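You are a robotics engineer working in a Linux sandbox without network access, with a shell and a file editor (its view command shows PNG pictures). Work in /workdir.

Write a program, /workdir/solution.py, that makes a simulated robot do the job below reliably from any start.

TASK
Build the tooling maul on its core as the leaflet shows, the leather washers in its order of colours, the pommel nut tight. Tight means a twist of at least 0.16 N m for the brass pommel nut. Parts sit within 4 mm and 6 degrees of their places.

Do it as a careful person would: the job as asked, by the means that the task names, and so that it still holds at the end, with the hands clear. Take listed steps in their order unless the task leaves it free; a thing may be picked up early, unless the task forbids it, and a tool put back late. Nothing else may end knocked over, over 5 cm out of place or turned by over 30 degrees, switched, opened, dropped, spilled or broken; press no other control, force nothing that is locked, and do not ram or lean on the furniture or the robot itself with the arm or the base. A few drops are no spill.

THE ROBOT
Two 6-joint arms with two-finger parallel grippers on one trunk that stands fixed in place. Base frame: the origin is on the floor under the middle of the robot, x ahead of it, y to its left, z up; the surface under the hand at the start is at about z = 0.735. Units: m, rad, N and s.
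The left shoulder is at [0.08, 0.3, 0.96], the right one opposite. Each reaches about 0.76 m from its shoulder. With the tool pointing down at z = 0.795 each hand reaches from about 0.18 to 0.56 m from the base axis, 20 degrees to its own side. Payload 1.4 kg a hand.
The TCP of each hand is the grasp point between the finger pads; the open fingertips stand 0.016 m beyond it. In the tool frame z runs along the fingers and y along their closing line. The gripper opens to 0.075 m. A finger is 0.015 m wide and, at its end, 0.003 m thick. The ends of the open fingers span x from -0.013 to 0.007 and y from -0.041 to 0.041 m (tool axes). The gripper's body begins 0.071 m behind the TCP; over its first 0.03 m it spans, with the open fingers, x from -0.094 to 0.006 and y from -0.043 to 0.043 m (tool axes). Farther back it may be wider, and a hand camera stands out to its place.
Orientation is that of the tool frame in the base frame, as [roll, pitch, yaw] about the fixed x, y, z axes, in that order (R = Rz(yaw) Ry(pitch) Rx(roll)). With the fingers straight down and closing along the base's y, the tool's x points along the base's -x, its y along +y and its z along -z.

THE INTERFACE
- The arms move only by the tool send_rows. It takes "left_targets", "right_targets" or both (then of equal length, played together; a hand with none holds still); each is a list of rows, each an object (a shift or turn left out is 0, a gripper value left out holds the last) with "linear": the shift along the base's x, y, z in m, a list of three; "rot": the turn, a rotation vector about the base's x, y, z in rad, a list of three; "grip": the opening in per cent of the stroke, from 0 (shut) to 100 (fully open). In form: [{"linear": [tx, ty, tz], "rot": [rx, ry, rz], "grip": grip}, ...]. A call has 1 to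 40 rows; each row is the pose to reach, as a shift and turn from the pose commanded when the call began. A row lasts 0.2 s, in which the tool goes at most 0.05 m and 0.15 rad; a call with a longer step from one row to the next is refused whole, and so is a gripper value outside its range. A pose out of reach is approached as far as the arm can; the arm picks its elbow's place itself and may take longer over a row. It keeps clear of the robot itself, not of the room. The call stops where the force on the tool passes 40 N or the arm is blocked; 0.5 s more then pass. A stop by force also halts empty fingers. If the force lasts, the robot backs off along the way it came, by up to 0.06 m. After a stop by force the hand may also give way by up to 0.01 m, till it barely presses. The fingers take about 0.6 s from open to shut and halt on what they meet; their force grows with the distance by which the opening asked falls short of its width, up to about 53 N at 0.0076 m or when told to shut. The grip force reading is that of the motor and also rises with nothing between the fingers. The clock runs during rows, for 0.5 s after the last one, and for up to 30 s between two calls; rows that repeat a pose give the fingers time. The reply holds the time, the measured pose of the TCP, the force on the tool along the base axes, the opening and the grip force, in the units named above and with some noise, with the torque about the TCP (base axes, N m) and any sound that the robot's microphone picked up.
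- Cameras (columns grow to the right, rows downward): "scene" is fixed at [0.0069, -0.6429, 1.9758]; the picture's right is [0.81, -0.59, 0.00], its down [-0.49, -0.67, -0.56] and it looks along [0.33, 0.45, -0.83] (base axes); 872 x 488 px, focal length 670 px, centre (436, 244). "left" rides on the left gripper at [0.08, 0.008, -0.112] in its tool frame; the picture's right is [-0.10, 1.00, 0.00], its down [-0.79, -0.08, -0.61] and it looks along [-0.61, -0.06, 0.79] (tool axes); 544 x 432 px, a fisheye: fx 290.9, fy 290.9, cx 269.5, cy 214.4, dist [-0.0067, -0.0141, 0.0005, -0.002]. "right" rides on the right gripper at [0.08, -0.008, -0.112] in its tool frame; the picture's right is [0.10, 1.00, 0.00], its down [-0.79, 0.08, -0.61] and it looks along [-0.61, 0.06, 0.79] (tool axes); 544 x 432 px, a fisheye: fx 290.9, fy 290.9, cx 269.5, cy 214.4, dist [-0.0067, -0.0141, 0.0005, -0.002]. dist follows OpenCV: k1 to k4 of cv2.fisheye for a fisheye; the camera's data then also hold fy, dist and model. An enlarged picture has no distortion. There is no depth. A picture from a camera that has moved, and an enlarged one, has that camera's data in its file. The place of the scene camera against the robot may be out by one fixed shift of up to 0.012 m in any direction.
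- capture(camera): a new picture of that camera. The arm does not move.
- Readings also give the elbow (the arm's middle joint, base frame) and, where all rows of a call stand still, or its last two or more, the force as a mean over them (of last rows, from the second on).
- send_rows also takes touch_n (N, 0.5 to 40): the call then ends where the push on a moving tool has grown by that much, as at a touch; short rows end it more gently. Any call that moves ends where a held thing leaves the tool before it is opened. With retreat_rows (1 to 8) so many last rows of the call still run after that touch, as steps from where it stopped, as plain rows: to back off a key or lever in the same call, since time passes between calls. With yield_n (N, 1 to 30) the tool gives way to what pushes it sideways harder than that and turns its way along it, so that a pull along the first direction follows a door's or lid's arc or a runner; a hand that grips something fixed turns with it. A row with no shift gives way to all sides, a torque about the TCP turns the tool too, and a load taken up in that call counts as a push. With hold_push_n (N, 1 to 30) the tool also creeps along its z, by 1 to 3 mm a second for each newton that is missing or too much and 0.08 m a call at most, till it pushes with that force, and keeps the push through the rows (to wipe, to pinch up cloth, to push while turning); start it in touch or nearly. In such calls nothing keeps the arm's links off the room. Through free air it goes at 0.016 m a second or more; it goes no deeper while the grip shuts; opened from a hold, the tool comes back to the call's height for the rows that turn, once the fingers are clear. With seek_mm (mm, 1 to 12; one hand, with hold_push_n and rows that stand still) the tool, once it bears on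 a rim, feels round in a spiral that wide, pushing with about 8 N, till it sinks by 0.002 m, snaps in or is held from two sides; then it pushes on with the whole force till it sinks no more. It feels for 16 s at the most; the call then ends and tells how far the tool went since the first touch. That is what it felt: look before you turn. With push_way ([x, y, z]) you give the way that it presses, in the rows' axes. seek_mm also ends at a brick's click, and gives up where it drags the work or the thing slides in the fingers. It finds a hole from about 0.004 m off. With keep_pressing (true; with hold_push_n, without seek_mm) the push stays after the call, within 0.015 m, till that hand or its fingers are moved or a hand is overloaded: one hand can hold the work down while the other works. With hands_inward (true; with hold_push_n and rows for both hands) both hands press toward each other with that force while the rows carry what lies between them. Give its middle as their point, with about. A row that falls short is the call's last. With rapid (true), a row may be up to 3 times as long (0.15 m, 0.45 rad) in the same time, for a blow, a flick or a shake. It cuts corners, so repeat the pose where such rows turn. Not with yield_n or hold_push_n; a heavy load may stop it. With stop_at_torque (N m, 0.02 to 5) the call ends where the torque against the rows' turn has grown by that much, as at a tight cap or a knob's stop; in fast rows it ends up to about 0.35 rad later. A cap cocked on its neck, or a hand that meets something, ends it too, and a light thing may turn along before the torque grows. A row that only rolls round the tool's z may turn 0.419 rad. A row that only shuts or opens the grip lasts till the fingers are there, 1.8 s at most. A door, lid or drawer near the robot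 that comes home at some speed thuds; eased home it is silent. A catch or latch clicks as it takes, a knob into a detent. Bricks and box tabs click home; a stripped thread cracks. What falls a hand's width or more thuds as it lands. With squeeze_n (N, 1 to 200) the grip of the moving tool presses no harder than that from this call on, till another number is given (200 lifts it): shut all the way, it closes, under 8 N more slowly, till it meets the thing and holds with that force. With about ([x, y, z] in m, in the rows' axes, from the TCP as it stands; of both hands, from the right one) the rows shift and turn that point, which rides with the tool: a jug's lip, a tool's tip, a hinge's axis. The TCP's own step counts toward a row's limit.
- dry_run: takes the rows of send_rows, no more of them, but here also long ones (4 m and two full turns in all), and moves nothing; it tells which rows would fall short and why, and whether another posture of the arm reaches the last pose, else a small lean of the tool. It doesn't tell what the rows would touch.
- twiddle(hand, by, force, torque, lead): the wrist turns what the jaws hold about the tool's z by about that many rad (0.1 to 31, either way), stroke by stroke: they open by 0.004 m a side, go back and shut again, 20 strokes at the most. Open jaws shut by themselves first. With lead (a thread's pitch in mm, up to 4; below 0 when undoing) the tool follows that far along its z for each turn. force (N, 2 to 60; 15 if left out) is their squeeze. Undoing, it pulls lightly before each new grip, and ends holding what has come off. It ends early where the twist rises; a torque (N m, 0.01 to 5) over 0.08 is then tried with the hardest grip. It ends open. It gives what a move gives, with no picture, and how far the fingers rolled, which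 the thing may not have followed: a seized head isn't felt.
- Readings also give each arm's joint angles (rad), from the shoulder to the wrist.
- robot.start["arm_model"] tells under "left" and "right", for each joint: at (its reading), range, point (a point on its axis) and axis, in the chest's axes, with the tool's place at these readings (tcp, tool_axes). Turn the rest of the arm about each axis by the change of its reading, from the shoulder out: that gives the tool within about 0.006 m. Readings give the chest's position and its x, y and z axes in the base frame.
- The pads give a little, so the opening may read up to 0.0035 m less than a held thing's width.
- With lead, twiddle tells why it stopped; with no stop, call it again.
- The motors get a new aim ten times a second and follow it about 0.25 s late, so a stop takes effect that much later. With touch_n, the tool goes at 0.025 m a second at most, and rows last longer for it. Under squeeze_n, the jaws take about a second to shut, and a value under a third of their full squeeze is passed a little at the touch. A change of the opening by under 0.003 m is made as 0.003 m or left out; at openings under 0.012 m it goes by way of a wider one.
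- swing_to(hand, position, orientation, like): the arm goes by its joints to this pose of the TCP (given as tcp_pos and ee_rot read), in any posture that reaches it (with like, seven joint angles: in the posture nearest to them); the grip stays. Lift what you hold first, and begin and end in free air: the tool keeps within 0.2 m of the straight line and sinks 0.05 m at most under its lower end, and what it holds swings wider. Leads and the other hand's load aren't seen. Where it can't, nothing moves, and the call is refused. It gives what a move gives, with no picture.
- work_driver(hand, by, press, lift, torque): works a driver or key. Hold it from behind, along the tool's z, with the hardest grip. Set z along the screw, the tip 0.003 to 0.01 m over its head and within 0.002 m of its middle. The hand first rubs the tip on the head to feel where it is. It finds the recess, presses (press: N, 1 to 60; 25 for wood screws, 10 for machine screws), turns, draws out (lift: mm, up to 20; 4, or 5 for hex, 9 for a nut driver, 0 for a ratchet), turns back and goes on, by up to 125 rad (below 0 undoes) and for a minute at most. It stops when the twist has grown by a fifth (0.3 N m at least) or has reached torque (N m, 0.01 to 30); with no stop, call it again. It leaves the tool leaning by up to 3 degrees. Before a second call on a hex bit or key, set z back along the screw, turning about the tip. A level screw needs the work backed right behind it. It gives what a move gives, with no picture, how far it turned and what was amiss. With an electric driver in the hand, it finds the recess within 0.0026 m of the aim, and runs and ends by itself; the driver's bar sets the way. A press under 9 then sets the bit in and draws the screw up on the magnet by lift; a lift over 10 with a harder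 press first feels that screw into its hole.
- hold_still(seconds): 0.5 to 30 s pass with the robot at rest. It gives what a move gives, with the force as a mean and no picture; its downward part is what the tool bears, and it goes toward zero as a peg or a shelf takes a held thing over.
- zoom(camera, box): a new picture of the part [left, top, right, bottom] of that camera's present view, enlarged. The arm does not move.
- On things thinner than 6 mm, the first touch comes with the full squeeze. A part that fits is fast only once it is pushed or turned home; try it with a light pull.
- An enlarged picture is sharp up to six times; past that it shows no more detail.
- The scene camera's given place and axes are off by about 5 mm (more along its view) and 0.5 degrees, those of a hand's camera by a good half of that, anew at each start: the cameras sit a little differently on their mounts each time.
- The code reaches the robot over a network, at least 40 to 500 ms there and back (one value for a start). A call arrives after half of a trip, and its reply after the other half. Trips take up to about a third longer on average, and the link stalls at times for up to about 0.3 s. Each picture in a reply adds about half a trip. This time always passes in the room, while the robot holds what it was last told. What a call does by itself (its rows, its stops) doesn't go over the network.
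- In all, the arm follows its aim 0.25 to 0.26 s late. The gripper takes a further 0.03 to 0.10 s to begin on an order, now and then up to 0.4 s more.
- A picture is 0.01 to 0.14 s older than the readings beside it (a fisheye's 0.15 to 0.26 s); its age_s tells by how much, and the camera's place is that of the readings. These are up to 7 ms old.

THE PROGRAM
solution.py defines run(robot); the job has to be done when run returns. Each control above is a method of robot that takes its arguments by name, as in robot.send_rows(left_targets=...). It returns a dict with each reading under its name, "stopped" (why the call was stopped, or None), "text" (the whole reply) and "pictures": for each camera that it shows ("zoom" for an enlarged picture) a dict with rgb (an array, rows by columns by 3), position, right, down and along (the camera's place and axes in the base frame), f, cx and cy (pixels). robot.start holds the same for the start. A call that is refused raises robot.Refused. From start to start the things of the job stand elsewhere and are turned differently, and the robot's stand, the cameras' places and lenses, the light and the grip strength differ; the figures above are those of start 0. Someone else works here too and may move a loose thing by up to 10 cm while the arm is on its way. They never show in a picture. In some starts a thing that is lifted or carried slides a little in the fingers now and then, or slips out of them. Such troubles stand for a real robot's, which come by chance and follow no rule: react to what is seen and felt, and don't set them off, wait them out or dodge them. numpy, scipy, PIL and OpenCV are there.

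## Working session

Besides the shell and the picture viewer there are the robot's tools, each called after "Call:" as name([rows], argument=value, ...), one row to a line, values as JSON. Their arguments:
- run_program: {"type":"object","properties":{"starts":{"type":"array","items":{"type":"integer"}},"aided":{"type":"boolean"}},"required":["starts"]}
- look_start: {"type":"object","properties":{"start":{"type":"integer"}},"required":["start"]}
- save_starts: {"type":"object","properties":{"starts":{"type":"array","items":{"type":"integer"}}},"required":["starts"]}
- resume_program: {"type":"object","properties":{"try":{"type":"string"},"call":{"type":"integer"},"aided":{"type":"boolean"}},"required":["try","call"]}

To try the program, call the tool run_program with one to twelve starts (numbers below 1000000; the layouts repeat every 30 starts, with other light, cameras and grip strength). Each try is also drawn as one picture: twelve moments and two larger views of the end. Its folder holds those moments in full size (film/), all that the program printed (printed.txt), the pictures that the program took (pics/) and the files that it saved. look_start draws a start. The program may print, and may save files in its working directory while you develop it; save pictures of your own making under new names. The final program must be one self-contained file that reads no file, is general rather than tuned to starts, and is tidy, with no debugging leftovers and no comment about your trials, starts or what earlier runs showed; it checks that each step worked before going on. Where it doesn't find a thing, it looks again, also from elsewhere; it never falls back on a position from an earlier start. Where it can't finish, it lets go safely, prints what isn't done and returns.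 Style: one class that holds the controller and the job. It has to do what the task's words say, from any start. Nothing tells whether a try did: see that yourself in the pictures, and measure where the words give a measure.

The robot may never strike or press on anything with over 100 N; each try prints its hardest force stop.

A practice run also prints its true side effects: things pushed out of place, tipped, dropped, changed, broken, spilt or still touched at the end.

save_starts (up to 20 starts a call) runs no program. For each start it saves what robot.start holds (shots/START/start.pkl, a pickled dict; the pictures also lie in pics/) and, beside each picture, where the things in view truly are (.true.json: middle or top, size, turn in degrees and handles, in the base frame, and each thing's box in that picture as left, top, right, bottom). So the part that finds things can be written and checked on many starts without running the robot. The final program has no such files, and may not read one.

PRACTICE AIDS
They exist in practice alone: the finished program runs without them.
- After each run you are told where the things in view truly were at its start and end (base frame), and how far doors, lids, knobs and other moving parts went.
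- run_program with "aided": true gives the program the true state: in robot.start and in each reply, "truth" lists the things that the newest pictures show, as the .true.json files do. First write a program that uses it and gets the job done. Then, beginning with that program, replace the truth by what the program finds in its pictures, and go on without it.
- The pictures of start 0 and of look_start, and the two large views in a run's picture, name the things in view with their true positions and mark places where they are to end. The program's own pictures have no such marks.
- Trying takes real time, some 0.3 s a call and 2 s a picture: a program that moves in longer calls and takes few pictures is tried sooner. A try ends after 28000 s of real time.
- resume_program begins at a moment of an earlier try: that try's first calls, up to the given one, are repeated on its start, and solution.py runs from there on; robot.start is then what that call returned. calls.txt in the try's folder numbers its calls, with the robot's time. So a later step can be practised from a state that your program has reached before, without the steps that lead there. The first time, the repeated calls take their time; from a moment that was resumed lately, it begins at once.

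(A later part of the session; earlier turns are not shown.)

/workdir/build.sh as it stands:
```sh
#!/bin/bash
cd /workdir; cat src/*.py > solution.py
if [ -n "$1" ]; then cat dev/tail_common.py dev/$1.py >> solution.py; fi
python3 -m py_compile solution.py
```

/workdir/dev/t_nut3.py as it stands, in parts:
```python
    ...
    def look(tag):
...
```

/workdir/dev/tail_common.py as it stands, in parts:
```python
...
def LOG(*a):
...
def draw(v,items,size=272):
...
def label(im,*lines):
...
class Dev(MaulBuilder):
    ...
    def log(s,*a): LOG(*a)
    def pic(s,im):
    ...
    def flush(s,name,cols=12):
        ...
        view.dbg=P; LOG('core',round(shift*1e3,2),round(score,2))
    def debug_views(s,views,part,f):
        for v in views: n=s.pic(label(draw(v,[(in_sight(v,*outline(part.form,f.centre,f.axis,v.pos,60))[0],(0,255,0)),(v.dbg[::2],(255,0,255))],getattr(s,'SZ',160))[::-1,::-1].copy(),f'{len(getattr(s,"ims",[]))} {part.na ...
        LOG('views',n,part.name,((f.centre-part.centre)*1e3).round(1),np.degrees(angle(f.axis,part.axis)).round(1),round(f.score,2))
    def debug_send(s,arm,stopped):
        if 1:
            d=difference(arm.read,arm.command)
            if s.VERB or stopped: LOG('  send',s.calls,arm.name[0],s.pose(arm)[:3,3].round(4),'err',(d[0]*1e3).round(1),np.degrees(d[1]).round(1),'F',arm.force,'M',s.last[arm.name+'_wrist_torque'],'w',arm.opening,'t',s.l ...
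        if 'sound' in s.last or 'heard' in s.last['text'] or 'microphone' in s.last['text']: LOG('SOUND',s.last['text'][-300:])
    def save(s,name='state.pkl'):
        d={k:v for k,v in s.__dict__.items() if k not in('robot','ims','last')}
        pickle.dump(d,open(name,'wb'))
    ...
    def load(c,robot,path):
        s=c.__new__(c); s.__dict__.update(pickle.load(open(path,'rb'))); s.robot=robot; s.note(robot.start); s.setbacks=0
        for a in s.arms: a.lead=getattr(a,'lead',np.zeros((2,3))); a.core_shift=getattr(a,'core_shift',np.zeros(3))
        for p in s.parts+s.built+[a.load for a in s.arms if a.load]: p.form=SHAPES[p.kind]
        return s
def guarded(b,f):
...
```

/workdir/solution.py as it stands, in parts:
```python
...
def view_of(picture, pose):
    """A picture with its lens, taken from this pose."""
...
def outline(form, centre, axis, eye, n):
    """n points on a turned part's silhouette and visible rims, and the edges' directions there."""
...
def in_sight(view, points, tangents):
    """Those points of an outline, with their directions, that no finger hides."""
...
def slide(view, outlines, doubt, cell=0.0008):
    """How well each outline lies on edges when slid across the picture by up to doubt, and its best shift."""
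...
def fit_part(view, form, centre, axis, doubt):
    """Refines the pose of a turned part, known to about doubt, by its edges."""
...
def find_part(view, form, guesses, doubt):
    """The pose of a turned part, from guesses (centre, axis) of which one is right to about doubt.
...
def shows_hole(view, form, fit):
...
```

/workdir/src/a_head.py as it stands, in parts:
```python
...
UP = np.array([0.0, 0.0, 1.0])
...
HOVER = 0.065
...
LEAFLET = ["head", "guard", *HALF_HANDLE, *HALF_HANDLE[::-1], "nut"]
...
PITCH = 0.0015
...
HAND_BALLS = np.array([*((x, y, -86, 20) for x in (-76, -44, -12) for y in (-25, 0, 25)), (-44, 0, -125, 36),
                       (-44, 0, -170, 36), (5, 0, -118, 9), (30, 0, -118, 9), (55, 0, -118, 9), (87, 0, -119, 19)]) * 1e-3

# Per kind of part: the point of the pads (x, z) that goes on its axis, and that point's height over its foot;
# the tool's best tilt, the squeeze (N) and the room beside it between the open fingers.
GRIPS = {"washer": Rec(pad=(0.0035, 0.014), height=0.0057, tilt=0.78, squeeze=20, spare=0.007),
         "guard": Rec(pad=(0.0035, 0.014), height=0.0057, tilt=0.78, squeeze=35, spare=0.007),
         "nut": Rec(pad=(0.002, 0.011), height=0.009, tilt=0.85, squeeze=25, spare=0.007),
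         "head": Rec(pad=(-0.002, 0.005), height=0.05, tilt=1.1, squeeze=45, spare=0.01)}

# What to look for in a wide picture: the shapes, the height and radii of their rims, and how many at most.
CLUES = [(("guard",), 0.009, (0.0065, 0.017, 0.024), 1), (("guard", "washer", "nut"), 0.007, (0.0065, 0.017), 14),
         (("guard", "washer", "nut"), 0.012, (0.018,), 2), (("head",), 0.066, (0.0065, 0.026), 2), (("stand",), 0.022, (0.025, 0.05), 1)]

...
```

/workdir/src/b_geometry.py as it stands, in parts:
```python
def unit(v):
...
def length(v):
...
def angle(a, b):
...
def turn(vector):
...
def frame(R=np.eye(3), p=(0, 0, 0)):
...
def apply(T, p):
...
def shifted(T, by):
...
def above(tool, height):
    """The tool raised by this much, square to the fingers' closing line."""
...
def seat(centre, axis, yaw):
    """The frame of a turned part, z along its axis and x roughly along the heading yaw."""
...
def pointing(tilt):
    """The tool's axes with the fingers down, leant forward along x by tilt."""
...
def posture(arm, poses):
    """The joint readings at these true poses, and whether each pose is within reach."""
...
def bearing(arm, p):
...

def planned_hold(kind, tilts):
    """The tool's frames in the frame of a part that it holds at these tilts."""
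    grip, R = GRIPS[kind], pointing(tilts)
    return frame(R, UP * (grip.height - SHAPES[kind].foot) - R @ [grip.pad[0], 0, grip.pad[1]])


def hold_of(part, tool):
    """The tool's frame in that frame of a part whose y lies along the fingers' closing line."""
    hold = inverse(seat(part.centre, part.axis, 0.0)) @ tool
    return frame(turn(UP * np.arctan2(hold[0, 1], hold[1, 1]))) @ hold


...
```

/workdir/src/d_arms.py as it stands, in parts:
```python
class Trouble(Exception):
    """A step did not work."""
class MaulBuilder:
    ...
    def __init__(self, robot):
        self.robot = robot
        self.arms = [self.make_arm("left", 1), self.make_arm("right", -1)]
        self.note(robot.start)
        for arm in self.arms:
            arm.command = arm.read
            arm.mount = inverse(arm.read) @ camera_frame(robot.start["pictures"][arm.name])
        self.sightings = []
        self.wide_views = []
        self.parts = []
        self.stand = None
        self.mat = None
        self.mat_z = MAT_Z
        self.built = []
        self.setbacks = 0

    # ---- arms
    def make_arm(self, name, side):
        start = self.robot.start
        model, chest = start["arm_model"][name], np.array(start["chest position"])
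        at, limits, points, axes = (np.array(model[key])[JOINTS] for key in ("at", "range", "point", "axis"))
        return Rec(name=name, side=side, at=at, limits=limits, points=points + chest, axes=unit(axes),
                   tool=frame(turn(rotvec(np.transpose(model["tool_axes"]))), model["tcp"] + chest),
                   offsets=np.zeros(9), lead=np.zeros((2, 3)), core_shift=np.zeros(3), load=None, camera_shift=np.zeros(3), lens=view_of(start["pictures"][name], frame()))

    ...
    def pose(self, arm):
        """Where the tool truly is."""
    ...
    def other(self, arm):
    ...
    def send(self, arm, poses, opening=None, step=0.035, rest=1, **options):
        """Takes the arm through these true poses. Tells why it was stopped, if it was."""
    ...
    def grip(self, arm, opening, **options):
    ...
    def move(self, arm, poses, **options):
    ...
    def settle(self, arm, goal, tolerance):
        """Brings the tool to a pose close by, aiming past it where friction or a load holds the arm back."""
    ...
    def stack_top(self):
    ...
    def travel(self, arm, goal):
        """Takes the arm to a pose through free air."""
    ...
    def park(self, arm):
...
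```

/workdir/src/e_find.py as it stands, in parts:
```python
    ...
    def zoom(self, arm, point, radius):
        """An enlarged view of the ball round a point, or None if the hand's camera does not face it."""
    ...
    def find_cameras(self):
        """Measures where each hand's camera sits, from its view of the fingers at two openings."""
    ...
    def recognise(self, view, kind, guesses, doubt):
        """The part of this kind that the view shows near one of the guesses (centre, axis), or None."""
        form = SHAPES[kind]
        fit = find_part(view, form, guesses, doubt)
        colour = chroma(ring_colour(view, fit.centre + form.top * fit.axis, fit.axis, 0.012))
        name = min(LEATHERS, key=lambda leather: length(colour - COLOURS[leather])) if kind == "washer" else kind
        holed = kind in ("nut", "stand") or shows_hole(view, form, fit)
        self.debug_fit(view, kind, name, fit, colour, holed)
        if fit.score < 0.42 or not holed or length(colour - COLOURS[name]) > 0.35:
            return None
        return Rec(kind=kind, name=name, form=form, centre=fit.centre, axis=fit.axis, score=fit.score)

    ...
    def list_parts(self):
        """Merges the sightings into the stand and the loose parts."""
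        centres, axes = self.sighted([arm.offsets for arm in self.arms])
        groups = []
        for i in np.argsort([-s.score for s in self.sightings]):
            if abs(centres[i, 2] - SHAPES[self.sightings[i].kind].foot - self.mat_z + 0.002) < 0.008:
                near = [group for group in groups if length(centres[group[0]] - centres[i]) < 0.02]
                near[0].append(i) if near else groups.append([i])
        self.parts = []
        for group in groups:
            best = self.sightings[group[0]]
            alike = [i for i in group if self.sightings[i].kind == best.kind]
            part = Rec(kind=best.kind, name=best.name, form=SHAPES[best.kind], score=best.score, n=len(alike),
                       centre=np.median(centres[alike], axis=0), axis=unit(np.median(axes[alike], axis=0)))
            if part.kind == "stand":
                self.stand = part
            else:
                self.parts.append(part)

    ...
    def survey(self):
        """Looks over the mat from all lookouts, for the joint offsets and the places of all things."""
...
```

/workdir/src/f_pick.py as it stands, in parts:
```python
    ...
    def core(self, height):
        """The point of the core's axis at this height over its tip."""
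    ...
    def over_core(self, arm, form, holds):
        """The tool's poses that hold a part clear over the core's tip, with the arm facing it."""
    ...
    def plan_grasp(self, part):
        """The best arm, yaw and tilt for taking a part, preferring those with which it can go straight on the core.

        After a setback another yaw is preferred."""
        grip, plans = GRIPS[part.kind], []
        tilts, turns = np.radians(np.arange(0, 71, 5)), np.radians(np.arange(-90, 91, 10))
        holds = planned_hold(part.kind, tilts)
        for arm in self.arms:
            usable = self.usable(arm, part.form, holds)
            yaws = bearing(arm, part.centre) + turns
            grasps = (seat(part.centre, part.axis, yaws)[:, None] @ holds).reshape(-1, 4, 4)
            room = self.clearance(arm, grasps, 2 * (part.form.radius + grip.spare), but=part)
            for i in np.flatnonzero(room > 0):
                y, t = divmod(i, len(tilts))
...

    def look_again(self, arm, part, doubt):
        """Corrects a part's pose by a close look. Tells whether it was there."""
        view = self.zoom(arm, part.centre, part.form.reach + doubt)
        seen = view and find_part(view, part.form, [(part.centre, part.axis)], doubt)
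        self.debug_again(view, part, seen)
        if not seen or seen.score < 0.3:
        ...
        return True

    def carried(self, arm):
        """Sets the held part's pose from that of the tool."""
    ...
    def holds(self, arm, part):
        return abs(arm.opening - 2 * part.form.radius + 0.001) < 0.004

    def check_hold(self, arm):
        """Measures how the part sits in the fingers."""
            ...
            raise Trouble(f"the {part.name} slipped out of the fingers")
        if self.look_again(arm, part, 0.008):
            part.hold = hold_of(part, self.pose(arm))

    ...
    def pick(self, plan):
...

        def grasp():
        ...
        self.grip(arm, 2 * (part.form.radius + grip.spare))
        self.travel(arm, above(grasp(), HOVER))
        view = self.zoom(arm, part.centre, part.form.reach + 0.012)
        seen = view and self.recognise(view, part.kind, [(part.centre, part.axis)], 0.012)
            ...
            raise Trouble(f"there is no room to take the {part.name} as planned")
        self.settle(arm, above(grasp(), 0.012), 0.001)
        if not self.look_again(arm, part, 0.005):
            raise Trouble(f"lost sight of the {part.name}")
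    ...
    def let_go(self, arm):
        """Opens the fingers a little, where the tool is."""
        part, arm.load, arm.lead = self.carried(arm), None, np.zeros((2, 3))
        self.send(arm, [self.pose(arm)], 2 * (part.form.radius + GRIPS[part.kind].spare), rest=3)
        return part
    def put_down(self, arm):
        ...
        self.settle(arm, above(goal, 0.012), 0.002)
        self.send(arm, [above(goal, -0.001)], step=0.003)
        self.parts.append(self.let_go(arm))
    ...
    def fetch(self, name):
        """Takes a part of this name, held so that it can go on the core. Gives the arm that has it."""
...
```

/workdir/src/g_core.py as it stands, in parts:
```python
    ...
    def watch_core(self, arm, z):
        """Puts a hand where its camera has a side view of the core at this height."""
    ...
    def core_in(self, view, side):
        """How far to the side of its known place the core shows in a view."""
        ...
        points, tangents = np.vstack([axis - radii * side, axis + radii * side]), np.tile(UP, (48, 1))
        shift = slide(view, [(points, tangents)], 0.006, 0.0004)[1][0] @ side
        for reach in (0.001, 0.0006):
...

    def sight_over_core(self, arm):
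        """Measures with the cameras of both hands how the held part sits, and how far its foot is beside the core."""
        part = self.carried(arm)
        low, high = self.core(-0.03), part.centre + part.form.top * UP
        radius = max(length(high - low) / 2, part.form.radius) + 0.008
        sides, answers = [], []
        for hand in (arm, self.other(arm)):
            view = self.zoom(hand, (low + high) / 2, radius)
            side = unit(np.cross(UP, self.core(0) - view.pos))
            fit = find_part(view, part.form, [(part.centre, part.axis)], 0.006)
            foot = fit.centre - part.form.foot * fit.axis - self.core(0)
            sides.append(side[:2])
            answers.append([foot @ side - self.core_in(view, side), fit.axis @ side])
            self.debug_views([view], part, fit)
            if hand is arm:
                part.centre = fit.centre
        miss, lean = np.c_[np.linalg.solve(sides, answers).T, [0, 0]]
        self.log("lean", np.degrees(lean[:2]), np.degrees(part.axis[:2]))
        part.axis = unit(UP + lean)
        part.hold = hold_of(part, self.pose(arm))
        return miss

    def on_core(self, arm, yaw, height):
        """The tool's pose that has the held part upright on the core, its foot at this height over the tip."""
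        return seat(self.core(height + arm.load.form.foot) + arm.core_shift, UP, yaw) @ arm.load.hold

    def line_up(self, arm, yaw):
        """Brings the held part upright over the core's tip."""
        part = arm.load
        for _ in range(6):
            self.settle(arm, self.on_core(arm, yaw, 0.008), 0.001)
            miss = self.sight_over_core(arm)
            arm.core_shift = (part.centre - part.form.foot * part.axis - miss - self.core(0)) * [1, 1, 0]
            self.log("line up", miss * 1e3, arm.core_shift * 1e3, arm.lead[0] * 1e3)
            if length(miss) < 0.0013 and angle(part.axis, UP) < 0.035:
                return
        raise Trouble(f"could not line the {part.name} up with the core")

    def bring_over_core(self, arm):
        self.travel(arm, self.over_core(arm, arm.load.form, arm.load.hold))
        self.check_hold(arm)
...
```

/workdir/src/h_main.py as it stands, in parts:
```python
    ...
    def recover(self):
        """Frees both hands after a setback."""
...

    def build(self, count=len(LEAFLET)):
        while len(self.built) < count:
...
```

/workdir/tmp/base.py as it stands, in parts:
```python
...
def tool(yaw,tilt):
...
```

```bash
cd /workdir; cat runs/023_start10/log.txt | cut -c1-190
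```

```text
0 0 1.1 lag [-0.5  0.3 -0.1] F [-5.1 -1.4  0. ] M [0.09, -0.07, 0.05] 0.0359 []
0 1 1.02 lag [0.1 0.2 0.3] F [6.3 1.4 1.4] M [-0.05, 0.03, 0.01] 0.0359 []
0 2 0.94 lag [0.1 0.2 0.4] F [5.  1.7 1. ] M [-0.01, 0.04, 0.05] 0.0359 []
0 3 0.86 lag [0.1 0.3 0.7] F [5.6 1.2 1.8] M [-0.07, 0.07, 0.05] 0.0359 []
0 4 0.78 lag [0.1 0.3 1. ] F [-1.3 -0.9  0.3] M [0.02, -0.05, 0.17] 0.0359 []
0 5 0.7 lag [-0.1  0.1  1.1] F [ 3.5  0.7 -0.2] M [0.0, 0.02, 0.2] 0.0355 []
0 6 0.62 lag [-0.1 -0.   1.1] F [5.9 2.1 1.8] M [-0.02, 0.12, 0.17] 0.0355 []
0 7 0.54 lag [-0.   0.2  1.2] F [4.9 2.2 1.1] M [-0.02, 0.03, 0.21] 0.0355 []
0 8 0.46 lag [-0.1  0.1  1.2] F [ 0.9 -1.3  0.3] M [0.0, 0.12, 0.18] 0.0352 []
0 9 0.38 lag [-0.2  0.1  1.1] F [ 0.9 -0.5  1.4] M [-0.05, 0.1, 0.14] 0.0348 []
0 10 0.3 lag [-0.3  0.1  1.7] F [4.2 0.7 2.6] M [-0.1, 0.15, 0.31] 0.0348 []
0 11 0.22 lag [-0.4  0.1  1.9] F [2.8 0.4 2.7] M [-0.03, 0.23, 0.35] 0.0348 []
0 12 0.14 lag [-0.5  0.2  1.8] F [ 2.3 -0.3  2.5] M [0.02, 0.2, 0.41] 0.0348 []
0 13 0.06 lag [-0.4  0.1  2.1] F [3.7 1.7 2.8] M [0.05, 0.25, 0.5] 0.0352 []
0 14 -0.02 lag [-0.4 -0.   1.8] F [2.4 0.4 1.3] M [0.07, 0.2, 0.44] 0.0355 []
0 15 -0.1 lag [-0.3  0.3  1.8] F [-3.4 -3.4  0.6] M [0.16, 0.05, 0.41] 0.0355 []
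0 16 -0.18 lag [-0.3  0.3  1.6] F [-2.7 -4.   1.1] M [0.11, 0.13, 0.35] 0.0355 []
0 17 -0.26 lag [0.3 0.  1. ] F [-2.5 -2.9  0.2] M [0.17, 0.02, 0.17] 0.0352 []
0 18 -0.34 lag [0.5 0.2 1.1] F [-2.4 -3.   0.1] M [0.13, -0.01, 0.16] 0.0348 []
0 19 -0.42 lag [-0.3  0.   1.9] F [-2.3 -2.9 -0.1] M [0.1, 0.01, 0.33] 0.0348 []
0 20 -0.5 lag [-0.5  0.4  2. ] F [-2.6 -3.8  0.7] M [0.12, 0.06, 0.36] 0.0355 []
0 21 -0.58 lag [-0.3  0.4  1.8] F [-3.5 -3.6 -0.3] M [0.19, 0.06, 0.33] 0.0355 []
0 22 -0.66 lag [-0.   0.5  1.3] F [-3.4 -4.3 -0.5] M [0.23, 0.07, 0.38] 0.0355 []
0 23 -0.74 lag [0.2 0.4 1.2] F [-3.7 -3.7 -0.1] M [0.2, -0.02, 0.27] 0.0355 []
0 24 -0.82 lag [0.3 0.1 0.8] F [-2.7 -4.7  0.1] M [0.16, 0.06, 0.13] 0.0352 []
0 25 -0.9 lag [-0.1  0.3  0.9] F [-3.3 -6.3 -0.7] M [0.24, 0.02, 0.34] 0.0348 []
0 26 -0.98 lag [-0.3  0.5  1.1] F [-1.9 -6.8 -0.7] M [0.15, -0.02, 0.39] 0.0352 []
0 27 -1.06 lag [-0.2  0.4  0.8] F [-2.9 -8.1  0. ] M [0.17, -0.02, 0.39] 0.0355 []
```

View /workdir/runs/023_start10/ids0.jpg

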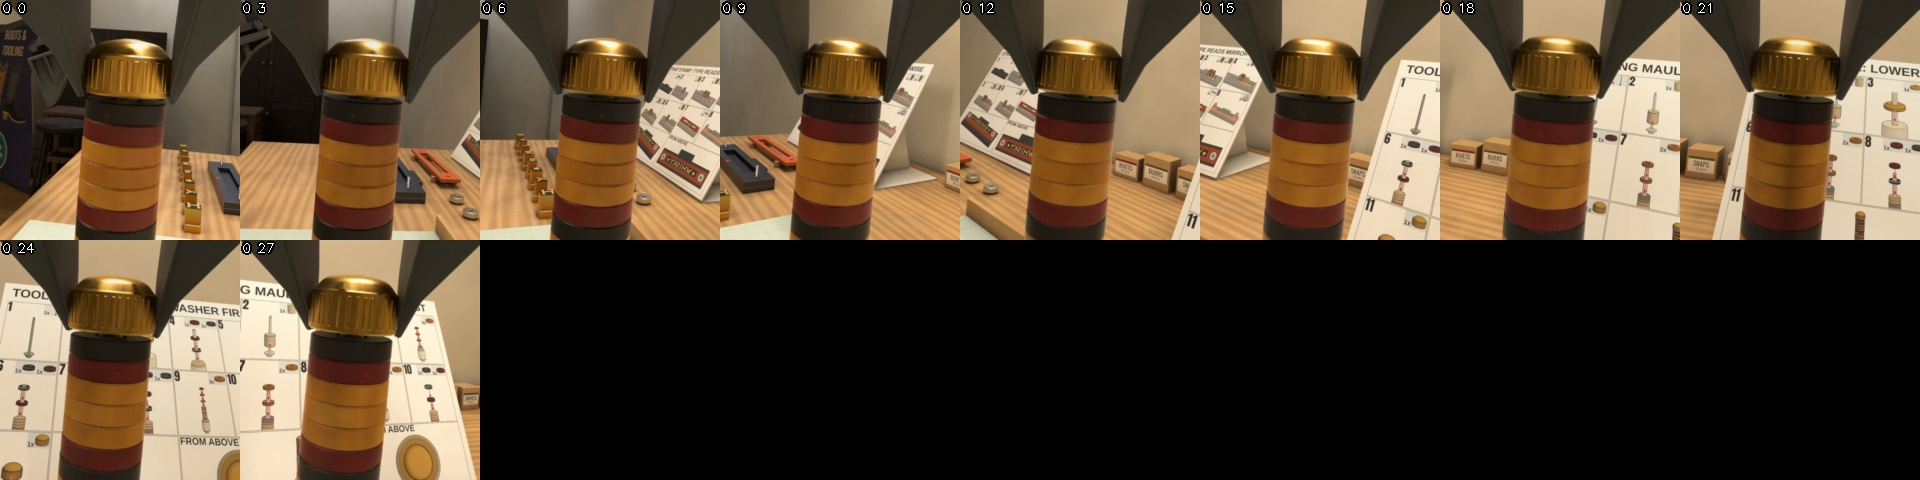

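```bash
cd /workdir
grep -n -E 'TROUBLE|PUT DOWN|stopped|BUILT' runs/019_start10/log.txt | cut -c1-200 | head -50; grep -n -B6 'no longer' runs/019_start10/log.txt | cut -c1-170 | head -40; grep -n -B6 -A3 'stopped' runs/019_start10/log.txt | cut -c1-230 | head -30
```

```text
168:TROUBLE the head is no longer where it was
177:TROUBLE the head is no longer where it was
230:BUILT 1 call 297 cpu 35.8081
303:TROUBLE the guard did not go on the core
305:PUT DOWN [ 0.5158 -0.16    0.7497]
349:BUILT 2 call 378 cpu 39.5288
396:BUILT 3 call 410 cpu 42.6128
442:BUILT 4 call 441 cpu 45.3374
508:TROUBLE the tan did not go on the core
509:PUT DOWN [0.5558 0.08   0.7477]
553:BUILT 5 call 513 cpu 53.9096
623:TROUBLE could not line the tan up with the core
624:PUT DOWN [0.4558 0.06   0.7477]
675:TROUBLE the tan did not go on the core
676:PUT DOWN [0.4558 0.06   0.7477]
738:BUILT 6 call 636 cpu 65.7429
806:TROUBLE could not line the tan up with the core
807:PUT DOWN [0.4558 0.06   0.7477]
861:BUILT 7 call 717 cpu 73.117
902:BUILT 8 call 747 cpu 75.467
950:BUILT 9 call 780 cpu 78.053
1001:TROUBLE the tan did not go on the core
1002:PUT DOWN [0.4558 0.06   0.7477]
1061:TROUBLE the tan did not go on the core
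1062:PUT DOWN [0.4558 0.06   0.7477]
1066:  send 857 l [0.463  0.0539 0.763 ] err [0. 0. 0.] [0. 0. 0.] F [-1.3  0.9 -1.1] M [-0.01, -0.07, 0.0] w 0.0448 t 886.8 stopped in row 2 (left hand): the force on the tool passed its limit at 40 
1129:BUILT 10 call 901 cpu 87.918
1171:BUILT 11 call 933 cpu 90.3339
1210:BUILT 12 call 963 cpu 92.2496
1259:BUILT 13 call 997 cpu 94.0153
1299:BUILT 14 call 1027 cpu 96.1922
1365:TROUBLE could not line the tan up with the core
1366:PUT DOWN [0.4558 0.06   0.7477]
1411:BUILT 15 call 1101 cpu 100.0893
1452:BUILT 16 call 1131 cpu 101.6028
1491:BUILT 17 call 1158 cpu 102.8369
1541:BUILT 18 call 1193 cpu 104.3991
1542:6.98 times; it has an f, cx and cy of its own ['stopped', 'text', '6.98 times; it has an f, cx and cy of its own', 'pictures']
162-part tan [ 0.6224 -0.0184  0.7471] 0 4 0.6809
163-part nut [0.3975 0.005  0.7555] 1 5 0.6036
164-PICK head [0.5799 0.2827 0.7758] left [10. 60.] 0.0154 0.8391
165-  send 241 r [ 0.3358 -0.3553  0.9304] err [1.3 0.4 0.4] [-0.   0.2 -0.5] F [1.7 0.  1.3] M [-0.01, 0.03, -0.06] w 0.0155 t 110.3 
166-  send 242 l [0.4496 0.3593 0.8808] err [-0.4 -0.5  0.4] [-0.1 -0.  -0.2] F [0.3 0.1 1.7] M [-0.01, 0.02, 0.06] w 0.0751 t 111.5 
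167-  send 243 l [0.5744 0.2815 0.8592] err [-0.2 -0.6  0.6] [-0.2  0.2  0. ] F [ 0.7 -0.3  2.5] M [-0.03, 0.07, -0.05] w 0.0751 t 114.1 
168:TROUBLE the head is no longer where it was
--
171-  send 246 l [0.3311 0.2983 0.9291] err [ 1.1 -1.6 -0.9] [ 0.1 -0.1  0.2] F [ 1.  -0.9 -1. ] M [-0.01, -0.02, -0.04] w 0.0751 t 120.0 
172-fit 0 head OK [0.5794 0.2845 0.7757] 0.73 z-1.0 t0.2 [0.1 0.2] True
173-NEW head [0.5794 0.2845 0.7757]
174-PICK head [0.5794 0.2845 0.7757] left [10. 60.] 0.0154 0.8384
175-  send 255 l [0.3312 0.2984 0.9293] err [ 1.2 -1.5 -0.7] [ 0.1 -0.1  0.2] F [ 0.8 -0.6 -1.9] M [-0.02, -0.04, 0.02] w 0.0751 t 124.0 
176-  send 256 l [0.5731 0.2841 0.8598] err [-1.2  0.5  1.4] [ 0.1  0.3 -0.3] F [-2.7  0.6  0.5] M [0.01, -0.03, -0.03] w 0.0751 t 127.0 
177:TROUBLE the head is no longer where it was
1060-  send 853 l [ 0.5042 -0.0537  1.0327] err [ 0.6 -0.7  0.1] [-0.1  0.1 -0.1] F [-1.9  1.7 -2.2] M [-0.01, -0.02, 0.0] w 0.0303 t 876.9 
1061-TROUBLE the tan did not go on the core
1062-PUT DOWN [0.4558 0.06   0.7477]
1063-  send 854 l [0.4609 0.055  0.8255] err [ 0.8 -1.6  2.1] [-0.   0.3  0.2] F [-0.3  0.   2.5] M [0.03, 0.03, 0.02] w 0.0303 t 882.3 
1064-  send 855 l [0.4591 0.0569 0.771 ] err [-1.   0.   0.6] [0.1 0.5 0.3] F [-1.3  1.5  1.4] M [0.02, 0.02, 0.02] w 0.0303 t 884.1 
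1065-  send 856 l [0.4627 0.0547 0.7626] err [ 2.6 -2.3  5. ] [-0.6 -0.4  0.2] F [-8.1  4.4  9. ] M [-0.08, 0.06, -0.04] w 0.0303 t 886.0 
1066:  send 857 l [0.463  0.0539 0.763 ] err [0. 0. 0.] [0. 0. 0.] F [-1.3  0.9 -1.1] M [-0.01, -0.07, 0.0] w 0.0448 t 886.8 stopped in row 2 (left hand): the force on the tool passed its limit at 40 N (the readings are from after
1067-  send 858 l [0.463 0.054 0.826] err [-0.   0.1 -2. ] [-0.1 -0.  -0.1] F [-0.6 -0.3 -2.6] M [-0.06, -0.05, -0.03] w 0.0414 t 888.6 
1068-  send 859 r [ 0.3515 -0.1301  1.0008] err [ 0.2 -0.6  0.1] [-0.   0.  -0.1] F [2.6 0.9 1.4] M [0.01, 0.03, -0.02] w 0.067 t 890.0 
1069-PICK tan [0.459  0.0566 0.7507] left [30. 45.] 0.019 0.6285
--
1536-lowest -0.0234 -0.0254
1537-  send 1190 l [ 0.4947 -0.0394  0.9866] err [-2.   0.9 -1.4] [ 0.1  0.6 -0.1] F [ 3.3 -2.7  2.1] M [0.05, 0.07, -0.01] w 0.0303 t 1304.2 
1538-  send 1191 l [ 0.4939 -0.0391  0.9849] err [-0.9  0.2 -1.7] [ 0.2  0.2 -0. ] F [ 0.4 -0.7  0.2] M [0.01, 0.02, -0.02] w 0.0474 t 1305.6 
1539-  send 1192 l [0.4364 0.0051 1.0043] err [-2.3  1.1 -0.5] [ 0.3  0.3 -0.3] F [ 3.9 -2.3  0.8] M [0.02, -0.02, -0.01] w 0.0474 t 1307.2 
1540-again 325 black [ 0.4986 -0.0442  0.9725] d [-0.2 -1.5  2.7] 0.8 tilt 0.8 0.61
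1541-BUILT 18 call 1193 cpu 104.3991
1542:6.98 times; it has an f, cx and cy of its own ['stopped', 'text', '6.98 times; it has an f, cx and cy of its own', 'pictures']
```

```bash
cd /workdir; grep -B1 BUILT runs/019_start10/log.txt | grep again | cut -c1-120; grep -E '^(entered|lowest)' runs/019_start10/log.txt | cut -c1-100 | head -50; grep -E '^core' runs/019_start10/log.txt | awk '{print $3}' | sort -n | awk '{a[NR]=$1} END {print a[1],a[int(NR*.1)],a[int(NR*.5)],a[NR],NR}'
```

```text
again 13 head [ 0.4965 -0.0459  0.805 ] d [-2.3 -3.2  4.2] 0.9 tilt 0.9 0.73
again 40 guard [ 0.5008 -0.0393  0.8429] d [2.  3.4 3.1] 0.7 tilt 0.7 0.59
again 52 black [ 0.5006 -0.0385  0.8532] d [1.8 4.2 3.4] 0.9 tilt 0.9 0.54
again 64 burgundy [ 0.5008 -0.0397  0.8612] d [1.9 3.  3.4] 0.8 tilt 0.8 0.57
again 91 tan [ 0.5014 -0.0405  0.8689] d [2.6 2.2 3.1] 0.9 tilt 0.9 0.47
again 133 tan [ 0.4982 -0.0464  0.8776] d [-0.6 -3.7  3.8] 0.9 tilt 0.9 0.56
again 162 tan [ 0.498  -0.0449  0.8858] d [-0.8 -2.2  4. ] 0.9 tilt 0.9 0.57
again 172 burgundy [ 0.5007 -0.0402  0.8931] d [1.9 2.5 3.3] 0.8 tilt 0.8 0.51
again 184 black [ 0.4981 -0.0456  0.9015] d [-0.7 -2.9  3.7] 0.9 tilt 0.9 0.57
again 224 tan [ 0.4992 -0.0444  0.9092] d [ 0.4 -1.7  3.4] 0.9 tilt 0.9 0.6
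again 234 tan [ 0.4983 -0.045   0.9173] d [-0.5 -2.2  3.5] 0.9 tilt 0.9 0.63
again 244 black [ 0.5022 -0.0421  0.9244] d [3.3 0.6 2.6] 0.9 tilt 0.9 0.51
again 256 burgundy [ 0.5014 -0.0407  0.9244] d [ 2.6  2.  -5.4] 0.8 tilt 0.8 0.24
again 266 tan [ 0.5015 -0.0429  0.9403] d [ 2.6 -0.2  2.5] 0.9 tilt 0.9 0.65
again 293 tan [ 0.4991 -0.0447  0.9487] d [ 0.3 -2.   2.9] 0.9 tilt 0.9 0.6
again 303 tan [ 0.4984 -0.0439  0.9568] d [-0.5 -1.2  2.9] 0.8 tilt 0.8 0.68
again 313 burgundy [ 0.5019 -0.0413  0.9637] d [3.  1.4 1.9] 0.9 tilt 0.9 0.46
again 325 black [ 0.4986 -0.0442  0.9725] d [-0.2 -1.5  2.7] 0.8 tilt 0.8 0.61
entered 8.6426 [-1.0269  0.974   0.    ] 0.5029
lowest -0.2214 -0.2234
entered 0.8925 [9.8396 6.4582 0.    ] 4.5306
entered 11.6783 [-0.7728  0.0122  0.    ] 0.8787
lowest -0.1066 -0.1574
entered 8.129 [0.7532 0.3982 0.    ] 1.0932
lowest -0.106 -0.1454
entered 8.9662 [-0.902  -0.3121  0.    ] 0.1481
lowest -0.1042 -0.1374
entered -1.9639 [ 5.6314 -6.7399  0.    ] 1.9516
entered 10.2336 [-1.0932 -0.8801  0.    ] 0.2515
lowest -0.1051 -0.1294
entered -1.6495 [ 8.0296 -8.0559  0.    ] 2.4004
entered 11.6899 [-0.6093  0.1554  0.    ] 0.641
lowest -0.0806 -0.1214
entered 11.1005 [-2.1492  0.5299  0.    ] 0.6006
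lowest -0.0816 -0.1134
entered 7.6133 [-0.075  -0.4539  0.    ] 0.5399
lowest -0.1034 -0.1054
entered 9.8692 [ 0.5425 -0.8027  0.    ] 0.9801
lowest -0.0954 -0.0974
entered -2.5198 [ 7.7565 -7.7107  0.    ] 2.726
entered -1.5907 [  9.2124 -11.0349   0.    ] 1.3971
entered 12.9855 [-0.5095  1.7396  0.    ] 0.8219
lowest -0.0874 -0.0894
entered 11.2882 [-0.083  -1.4493  0.    ] 1.7057
lowest -0.0794 -0.0814
entered 9.3118 [ 0.3168 -1.005   0.    ] 0.2021
lowest -0.0714 -0.0734
entered 10.3885 [-1.1483 -1.0693  0.    ] 0.7024
lowest -0.0634 -0.0654
entered 10.2242 [-1.6139 -0.3623  0.    ] 0.5872
lowest -0.0554 -0.0574
entered 8.2926 [-0.6793  0.0655  0.    ] 0.3667
lowest -0.0474 -0.0494
entered 9.5607 [0.7386 0.347  0.    ] 0.2494
lowest -0.0394 -0.0414
entered 7.4947 [-0.2264 -0.2305  0.    ] 0.3471
lowest -0.0314 -0.0334
entered 10.1701 [-0.6665  0.5726  0.    ] 0.55
lowest -0.0234 -0.0254
0.13 0.26 0.32 0.47 176
```

```bash
cd /workdir; python3 - <<'E'
p='src/a_head.py'; s=open(p).read()
old=s[s.index('# Per kind of part: the point of the pads'):s.index('# What to look for in a wide picture')]
s=s.replace(old,'''# Per kind of part: the point of the pads (x, z) that goes on its axis, and that point's height over its foot;
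# the tool's best tilt, the squeeze (N), the opening for taking it, and how far back the hand stands to see it whole.
GRIPS = {"washer": Rec(pad=(0.0035, 0.014), height=0.0057, tilt=0.78, squeeze=20, opening=0.0475, back=0),
         "guard": Rec(pad=(0.0035, 0.014), height=0.0057, tilt=0.78, squeeze=35, opening=0.062, back=0),
         "nut": Rec(pad=(0.002, 0.011), height=0.009, tilt=0.85, squeeze=25, opening=0.05, back=0.01),
         "head": Rec(pad=(-0.002, 0.005), height=0.05, tilt=1.1, squeeze=45, opening=0.075, back=0.05)}
TURNING_GRIP = Rec(pad=(0, 0.008), height=0.0095, squeeze=20, opening=0.05)
TWIST = 0.28  # N m; well over the 0.16 that is asked, as the reading holds the joints' friction too

''')
open(p,'w').write(s)

p='src/b_geometry.py'; s=open(p).read()
old=s[s.index('def planned_hold('):s.index('def hold_of(')]
s=s.replace(old,'''def planned_hold(form, grip, tilts):
    """The tool's frames in the frame of a part that it holds at these tilts."""
    R = pointing(tilts)
    return frame(R, UP * (grip.height - form.foot) - R @ [grip.pad[0], 0, grip.pad[1]])


def heading(tool):
    """The yaw in which the tool faces, square to the fingers' closing line."""
    return np.arctan2(-tool[..., 0, 1], tool[..., 1, 1])


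def backed(tool, by):
    """The tool drawn back level by this much."""
    yaw = heading(tool)
    return shifted(tool, -by * np.stack([np.cos(yaw), np.sin(yaw), 0 * yaw], -1))


def arc(hold, centres, yaws):
    """The tool's poses that take an upright part from one centre and yaw to another."""
    n = int(abs(yaws[1] - yaws[0]) / 0.12) + 2
    return seat(np.linspace(*centres, n), UP, np.linspace(*yaws, n))[1:] @ hold


def sweep(arm, centre, hold):
    """The first and last yaw between which the arm can turn an upright part clockwise."""
    yaws = bearing(arm, centre) + np.radians(np.arange(-70, 71, 5))
    reachable = np.r_[False, posture(arm, seat(centre, UP, yaws) @ hold)[1], False]
    middle = len(reachable) // 2
    ahead, behind = (max(np.argmin(side) - 2, 0) for side in (reachable[middle:], reachable[middle::-1]))
    return yaws[middle - 1 + ahead], yaws[middle - 1 - behind]


''')
s=s.replace('''    return frame(turn(UP * np.arctan2(hold[0, 1], hold[1, 1]))) @ hold''','''    return frame(turn(UP * -heading(hold))) @ hold''')
open(p,'w').write(s)

p='src/f_pick.py'; s=open(p).read()
s=s.replace('holds = planned_hold(part.kind, tilts)','holds = planned_hold(part.form, grip, tilts)')
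s=s.replace('2 * (part.form.radius + grip.spare)','grip.opening').replace('2 * (part.form.radius + GRIPS[part.kind].spare)','GRIPS[part.kind].opening')
s=s.replace('''        self.travel(arm, above(grasp(), HOVER))
        view =''','''        self.travel(arm, backed(above(grasp(), HOVER), grip.back))
        view =''')
s=s.replace('''        self.settle(arm, above(grasp(), 0.012), 0.001)
''','''        if grip.back:
            self.move(arm, [above(grasp(), HOVER)])
        self.settle(arm, above(grasp(), 0.012), 0.001)
''')
s=s.replace('return abs(arm.opening - 2 * part.form.radius + 0.001) < 0.004','return -0.006 < arm.opening - 2 * part.form.radius < 0.003')
s=s.replace('self.send(arm, [above(goal, -0.001)], step=0.003)','self.send(arm, [above(goal, 0.004)], step=0.003)')
s=s.replace('''    def look_again(self, arm, part, doubt):
        """Corrects a part's pose by a close look. Tells whether it was there."""
        view = self.zoom(arm, part.centre, part.form.reach + doubt)
        seen = view and find_part(view, part.form, [(part.centre, part.axis)], doubt)
''','''    def look_again(self, arm, part, doubt, pivots=(0,)):
        """Corrects a part's pose by a close look. Tells whether it was there.

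        It may have swung round the fingers' closing line by one of the pivots."""
        view = self.zoom(arm, part.centre, part.form.reach + doubt)
        guesses = [(part.centre, turn(by * self.pose(arm)[:3, 1]) @ part.axis) for by in pivots]
        seen = view and find_part(view, part.form, guesses, doubt)
''')
s=s.replace('if self.look_again(arm, part, 0.008):','if self.look_again(arm, part, 0.008, pivots=(0, -0.15, 0.15, -0.3, 0.3, -0.5, 0.5)):')
open(p,'w').write(s)

p='src/e_find.py'; s=open(p).read()
s=s.replace('''holed = kind in ("nut", "stand") or shows_hole(view, form, fit)''','''faces = angle(fit.axis, view.pos - fit.centre - form.top * fit.axis) < 1.25
        holed = kind in ("nut", "stand") or not faces or shows_hole(view, form, fit)''')
s=s.replace(' n=len(alike),','')
open(p,'w').write(s)

p='src/g_core.py'; s=open(p).read()
s=s[:s.index('    def sight_over_core(')]
s=s.replace('slide(view, [(points, tangents)], 0.006, 0.0004)','slide(view, [(points, tangents)], 0.008, 0.0004)')
s+='''    def sight_over_core(self, arm):
        """Measures with the cameras of both hands how the held part sits, and how far its foot is beside the core."""
        part = self.carried(arm)
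        low, high = self.core(-0.03), part.centre + part.form.top * UP
        radius = max(length(high - low) / 2, part.form.radius) + 0.008
        sides, answers = [], []
        for hand, doubt in ((arm, 0.006), (self.other(arm), 0.01)):
            view = self.zoom(hand, (low + high) / 2, radius)
            fit = view and find_part(view, part.form, [(part.centre, part.axis)], doubt)
            if not fit or fit.score < 0.3:
                self.debug_views(view, part, fit)
                return None
            side = unit(np.cross(UP, self.core(0) - view.pos))
            foot = fit.centre - part.form.foot * fit.axis - self.core(0)
            sides.append(side[:2])
            answers.append([foot @ side - self.core_in(view, side), fit.axis @ side])
            self.debug_views(view, part, fit)
            if hand is arm:
                part.centre = fit.centre
        miss, lean = np.c_[np.linalg.solve(sides, answers).T, [0, 0]]
        self.log("lean", np.degrees(lean[:2]), np.degrees(part.axis[:2]))
        part.axis = unit(UP + lean)
        part.hold = hold_of(part, self.pose(arm))
        return miss

    def seen_core(self, arm, height):
        """Where the core's axis is at this height over its tip, as this arm makes it out."""
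        return self.core(height) + arm.core_shift

    def on_core(self, arm, height):
        """The tool's pose that has the held part upright on the core, its foot at this height over the tip."""
        return seat(self.seen_core(arm, height + arm.load.form.foot), UP, bearing(arm, self.core(0))) @ arm.load.hold

    def line_up(self, arm):
        """Brings the held part upright over the core's tip."""
        part = arm.load
        for _ in range(7):
            self.settle(arm, self.on_core(arm, 0.007), 0.001)
            miss = self.sight_over_core(arm)
            if miss is None:
                self.check_hold(arm)
                continue
            arm.core_shift[:2] = (part.centre - part.form.foot * part.axis - miss - self.core(0))[:2]
            self.log("line up", miss * 1e3, arm.core_shift * 1e3, arm.lead[0] * 1e3)
            if length(miss) < 0.0013 and angle(part.axis, UP) < 0.035:
                return
        raise Trouble(f"could not line the {part.name} up with the core")

    def enter(self, arm):
        """Takes the held part to the core and lowers it over the tip."""
        part = arm.load
        self.travel(arm, self.over_core(arm, part.form, part.hold))
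        self.check_hold(arm)
        self.watch_core(self.other(arm), self.core(0)[2])
        for _ in range(3):
            self.line_up(arm)
            self.move(arm, [self.on_core(arm, -0.011)], step=0.004)
            miss = self.sight_over_core(arm)
            depth = self.seen_core(arm, part.form.foot)[2] - part.centre[2]
            self.log("entered", depth * 1e3, miss is not None and miss * 1e3, np.degrees(angle(part.axis, UP)))
            if depth > 0.0045 and miss is not None and length(miss) < 0.004:
                return
            self.move(arm, [shifted(self.pose(arm), UP * (max(depth, 0) + 0.015))], step=0.006)
            self.check_hold(arm)
        raise Trouble(f"the {part.name} did not go on the core")

    def on_stack(self, arm, part):
        """Whether the hand's camera sees this part lying on top of the stack."""
        home = self.core(self.stack_top() - self.core(0)[2] + part.form.foot)
        view = self.zoom(arm, home + arm.core_shift, part.form.reach + 0.008)
        fits = [fit_part(view, part.form, home + arm.core_shift + [x, y, z], UP, 0.002)
                for x, y, z in np.mgrid[-3:4:3, -3:4:3, -2:3:2].reshape(3, -1).T * 1e-3] if view else []
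        fit = max((fit for fit in fits if abs(fit.centre - home - arm.core_shift)[2] < 0.0045), key=lambda fit: fit.score, default=None)
        self.debug_stack(view, part, fit, home)
        if not fit or fit.score < 0.4:
            return False
        arm.core_shift[2] = (fit.centre - home)[2]
        part.centre, part.axis = home, UP
        return True

    def thread(self, arm):
        """Takes the part that is on the tip down as far as the hand can go, and lets it slide home."""
        part = arm.load
        balls = apply(part.hold, HAND_BALLS[:, :3]) + UP * part.form.foot
        over = length(balls[:, :2]) < HAND_BALLS[:, 3] + 0.009
        lowest = (0.008 + HAND_BALLS[over, 3] - balls[over, 2]).max(initial=self.stack_top() - self.core(0)[2] + 0.003)
        self.log("lowest", lowest)
        if lowest < -0.012:
            self.send(arm, [self.on_core(arm, lowest)], step=0.01, touch_n=15)
        self.let_go(arm)
        self.move(arm, [shifted(backed(self.pose(arm), 0.07), UP * 0.02)], step=0.02)
        if not self.on_stack(arm, part):
            self.log("NOT SEEN ON STACK")
            part.centre, part.axis = self.core(self.stack_top() - self.core(0)[2] + part.form.foot), UP
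        self.built.append(part)

    # ---- the nut

    def start_nut(self, arm):
        """Gives the nut that is on the tip its first turn, pressing lightly, and lets go of it."""
        nut, facing = arm.load, bearing(arm, self.core(0))
        self.park(self.other(arm))
        centre = self.seen_core(arm, nut.form.foot - 0.01)
        first, last = sweep(arm, centre, nut.hold)
        self.move(arm, arc(nut.hold, [centre, centre], [facing, first]), step=0.04)
        self.send(arm, arc(nut.hold, [centre, centre], [first, last]), step=0.04, stop_at_torque=TWIST)
        self.let_go(arm)
        self.built.append(nut)
        self.move(arm, [above(self.pose(arm), 0.04)], step=0.015)

    def find_nut(self, arm):
        """Where the nut stands on the core, as this arm makes it out."""
        nut = Rec(**vars(self.built[-1]))
        if not self.look_again(arm, nut, 0.006) or angle(nut.axis, UP) > 0.1:
            raise Trouble("the nut does not stand on the core")
        self.built[-1].centre = nut.centre
        return nut.centre

    def screw_down(self):
        """Turns the nut stroke by stroke, till it is down on the washers and has twice stopped the hand by its twist."""
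        nut, opening = self.built[-1], TURNING_GRIP.opening
        holds = planned_hold(nut.form, TURNING_GRIP, np.radians([50, 55, 60, 65]))
        arm, hold = max(((arm, hold) for arm in self.arms for hold in holds),
                        key=lambda way: np.subtract(*sweep(way[0], nut.centre, way[1])))
        first, last = sweep(arm, nut.centre, hold)
        self.log("SCREW", arm.name, np.degrees([first, last]), np.degrees(angle(hold[:3, 2], -UP)))
        self.park(self.other(arm))
        self.grip(arm, opening)
        self.travel(arm, seat(nut.centre + UP * 0.03, UP, last) @ hold)
        self.move(arm, [seat(self.find_nut(arm), UP, last) @ hold], step=0.01)
        end, drift = self.find_nut(arm), None
        advance = PITCH * (first - last) / (2 * np.pi)
        heights, stops = [], 0
        for _ in range(int(0.02 / advance)):
            self.move(arm, arc(hold, [nut.centre] * 2, [heading(self.pose(arm)), first]), step=0.04)
            centre = self.find_nut(arm)
            drift = end - centre if drift is None else drift
            heights.append(centre[2])
            down = centre[2] - nut.form.foot - self.stack_top() + nut.form.foot + nut.form.top - arm.core_shift[2] < 0.005
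            self.move(arm, [seat(centre, UP, first) @ hold])
            self.grip(arm, 0, squeeze_n=TURNING_GRIP.squeeze)
            stopped = self.send(arm, arc(hold, [centre, centre + drift - advance * UP], [first, last]), step=0.04, stop_at_torque=TWIST)
            self.log("STROKE", len(heights), (centre - self.core(0)) * 1e3, down, stopped, first - heading(self.pose(arm)), self.last[arm.name + "_wrist_torque"])
            self.send(arm, [self.pose(arm)], opening, rest=3)
            stops = stops + 1 if stopped and "torque" in stopped else 0
            if down and stops >= 2:
                self.move(arm, [above(self.pose(arm), 0.04)], step=0.015)
                return
        raise Trouble("the nut did not come tight")
'''
open(p,'w').write(s)

p='src/h_main.py'; s=open(p).read()
s=s[:s.index('    def build(')]
s+='''    def advance(self):
        """Does the next step of the leaflet."""
        if len(self.built) == len(LEAFLET):
            self.screw_down()
            self.tight = True
            return
        arm = self.fetch(LEAFLET[len(self.built)])
        self.enter(arm)
        if arm.load.kind == "nut":
            self.start_nut(arm)
        else:
            self.thread(arm)

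    def build(self):
        while not self.tight:
            try:
                self.advance()
                self.setbacks = 0
                self.debug_built()
            except Trouble as trouble:
                self.log("TROUBLE", trouble)
                self.setbacks += 1
                if self.setbacks > 5:
                    raise
                self.recover()
        for arm in self.arms:
            self.park(arm)
'''
open(p,'w').write(s)

p='src/d_arms.py'; s=open(p).read()
s=s.replace('''        self.setbacks = 0
''','''        self.tight = False
        self.setbacks = 0
''')
open(p,'w').write(s)

p='dev/tail_common.py'; s=open(p).read()
old=s[s.index('    def debug_views('):s.index('    def debug_send(')]
s=s.replace(old,'''    def debug_views(s,v,part,f):
        if not v: return LOG('views: no view')
        n=s.pic(label(draw(v,[(in_sight(v,*outline(part.form,f.centre,f.axis,v.pos,60))[0],(0,255,0))]+([(v.dbg[::2],(255,0,255))] if hasattr(v,'dbg') else []),getattr(s,'SZ',160))[::-1,::-1].copy(),f'{len(getattr(s,"ims",[]))} {part.name} {f.score:.2f}'))
        LOG('views',n,part.name,((f.centre-part.centre)*1e3).round(1),np.degrees(angle(f.axis,part.axis)).round(1),round(f.score,2))
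    def debug_stack(s,v,part,f,home):
        if not v: return LOG('stack: no view')
        n=s.pic(label(draw(v,[(outline(part.form,f.centre,f.axis,v.pos,60)[0],(255,255,0))] if f else [],getattr(s,'SZ',160))[::-1,::-1].copy(),f'{len(getattr(s,"ims",[]))} stack {part.name}'))
        LOG('stack',n,part.name,f and ((f.centre-home)*1e3).round(1),f and round(f.score,2))
    def debug_built(s):
        LOG('BUILT',len(s.built),'call',s.calls,'cpu',round(time.process_time()))
        s.save(f'state{len(s.built)}{"t"*s.tight}.pkl')
''')
s=s.replace("d={k:v for k,v in s.__dict__.items() if k not in('robot','ims','last')}","d={k:v for k,v in s.__dict__.items() if k not in('robot','ims','last','wide_views')}; d['arms']=s.arms")
s=s.replace("s.setbacks=0\n","s.setbacks=0; s.tight=False\n")
open(p,'w').write(s)
p='src/d_arms.py'; s=open(p).read()
s=s.replace('''                   offsets=np.zeros(9), lead=np.zeros((2, 3)), core_shift=np.zeros(3), load=None, camera_shift=np.zeros(3), lens=view_of(start["pictures"][name], frame()))''','''                   lens=view_of(start["pictures"][name], frame()), camera_shift=np.zeros(3), offsets=np.zeros(9),
                   lead=np.zeros((2, 3)), core_shift=np.zeros(3), load=None)''')
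open(p,'w').write(s)
E
cat > dev/t_all.py <<'E'
def run(robot):
    b=Dev(robot)
    def job():
        b.find_cameras(); b.survey(); b.flush('survey'); b.save('state0.pkl'); LOG('SAVED at call',b.calls); b.SZ=192
        for p in b.parts: LOG('part',p.name,p.centre,round(np.degrees(angle(p.axis,UP))),p.score)
        b.build()
        LOG('DONE',b.calls)
    guarded(b,job)
E
cat > dev/t_nut5.py <<'E'
def run(robot):
    b=Dev.load(robot,'/workdir/runs/019_start10/end.pkl'); b.SZ=240
    for a in b.arms: a.core_shift[2]=0.0025
    def job():
        b.build(); LOG('DONE',b.calls)
    guarded(b,job)
E
./build.sh t_nut5; grep -n "spare" solution.py
```

```text
629:        """True poses that take the arm to the goal with room to spare, or None."""
```

Call:
resume_program(try="019_start10", call=1193)

```text
start 10: the program ran to its end; ended at 1592 s after 366 calls; force stops 0; side effects: none; picture: runs/024_start10/film.png
truly, at the start (base frame, m): cream maul head middle [0.579, 0.283, 0.777], turned 81.0 degrees; brass guard middle [0.337, -0.107, 0.75], turned 14.0 degrees; black leather washer middle [0.631, 0.154, 0.748], turned -124.0 degrees; burgundy leather washer middle [0.532, -0.407, 0.748], turned 76.0 degrees; tan leather washer middle [0.429, 0.314, 0.748], turned -120.0 degrees; tan leather washer middle [0.626, -0.244, 0.748], turned -43.0 degrees; tan leather washer middle [0.494, 0.318, 0.748], turned -3.0 degrees; burgundy leather washer middle [0.648, -0.118, 0.748], turned 8.0 degrees; black leather washer middle [0.463, 0.151, 0.748], turned -116.0 degrees; tan leather washer middle [0.473, 0.051, 0.748], turned -139.0 degrees; tan leather washer middle [0.411, -0.1, 0.748], turned 142.0 degrees; black leather washer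 middle [0.575, -0.31, 0.748], turned -138.0 degrees; burgundy leather washer middle [0.391, -0.239, 0.748], turned 134.0 degrees; tan leather washer middle [0.622, 0.216, 0.748], turned 112.0 degrees; tan leather washer middle [0.623, -0.02, 0.748], turned -152.0 degrees; tan leather washer middle [0.356, 0.105, 0.748], turned 29.0 degrees
truly, at the end (base frame, m): cream maul head middle [0.5, -0.042, 0.801], turned 15.0 degrees; brass guard middle [0.5, -0.043, 0.84], turned 10.0 degrees; black leather washer middle [0.5, -0.042, 0.969], turned -150.0 degrees; burgundy leather washer middle [0.5, -0.042, 0.961], turned 140.0 degrees; tan leather washer middle [0.5, -0.043, 0.874], turned 167.0 degrees; tan leather washer middle [0.5, -0.043, 0.937], turned -19.0 degrees; tan leather washer middle [0.5, -0.043, 0.953], turned -60.0 degrees; burgundy leather washer middle [0.5, -0.043, 0.929], turned 31.0 degrees; black leather washer middle [0.5, -0.043, 0.897], turned -134.0 degrees; tan leather washer middle [0.5, -0.043, 0.881], turned -148.0 degrees; tan leather washer middle [0.5, -0.043, 0.866], turned 143.0 degrees; black leather washer middle [0.5, -0.043, 0.921], turned -106.0 degrees; burgundy leather washer middle [0.5, -0.043, 0.889], turned 154.0 degrees; tan leather washer middle [0.5, -0.043, 0.913], turned 75.0 degrees; tan leather washer middle [0.5, -0.043, 0.945], turned -150.0 degrees; tan leather washer middle [0.5, -0.043, 0.905], turned -1.0 degrees
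, in advance
    arm = self.fetch(LEAFLET[len(self.built)])
  File "solution.py", line 1009, in fetch
    self.pick(plan)
    ~~~~~~~~~^^^^^^
  File "solution.py", line 948, in pick
    raise Trouble(f"the {part.name} is no longer where it was")
<run_path>.Trouble: the nut is no longer where it was
```

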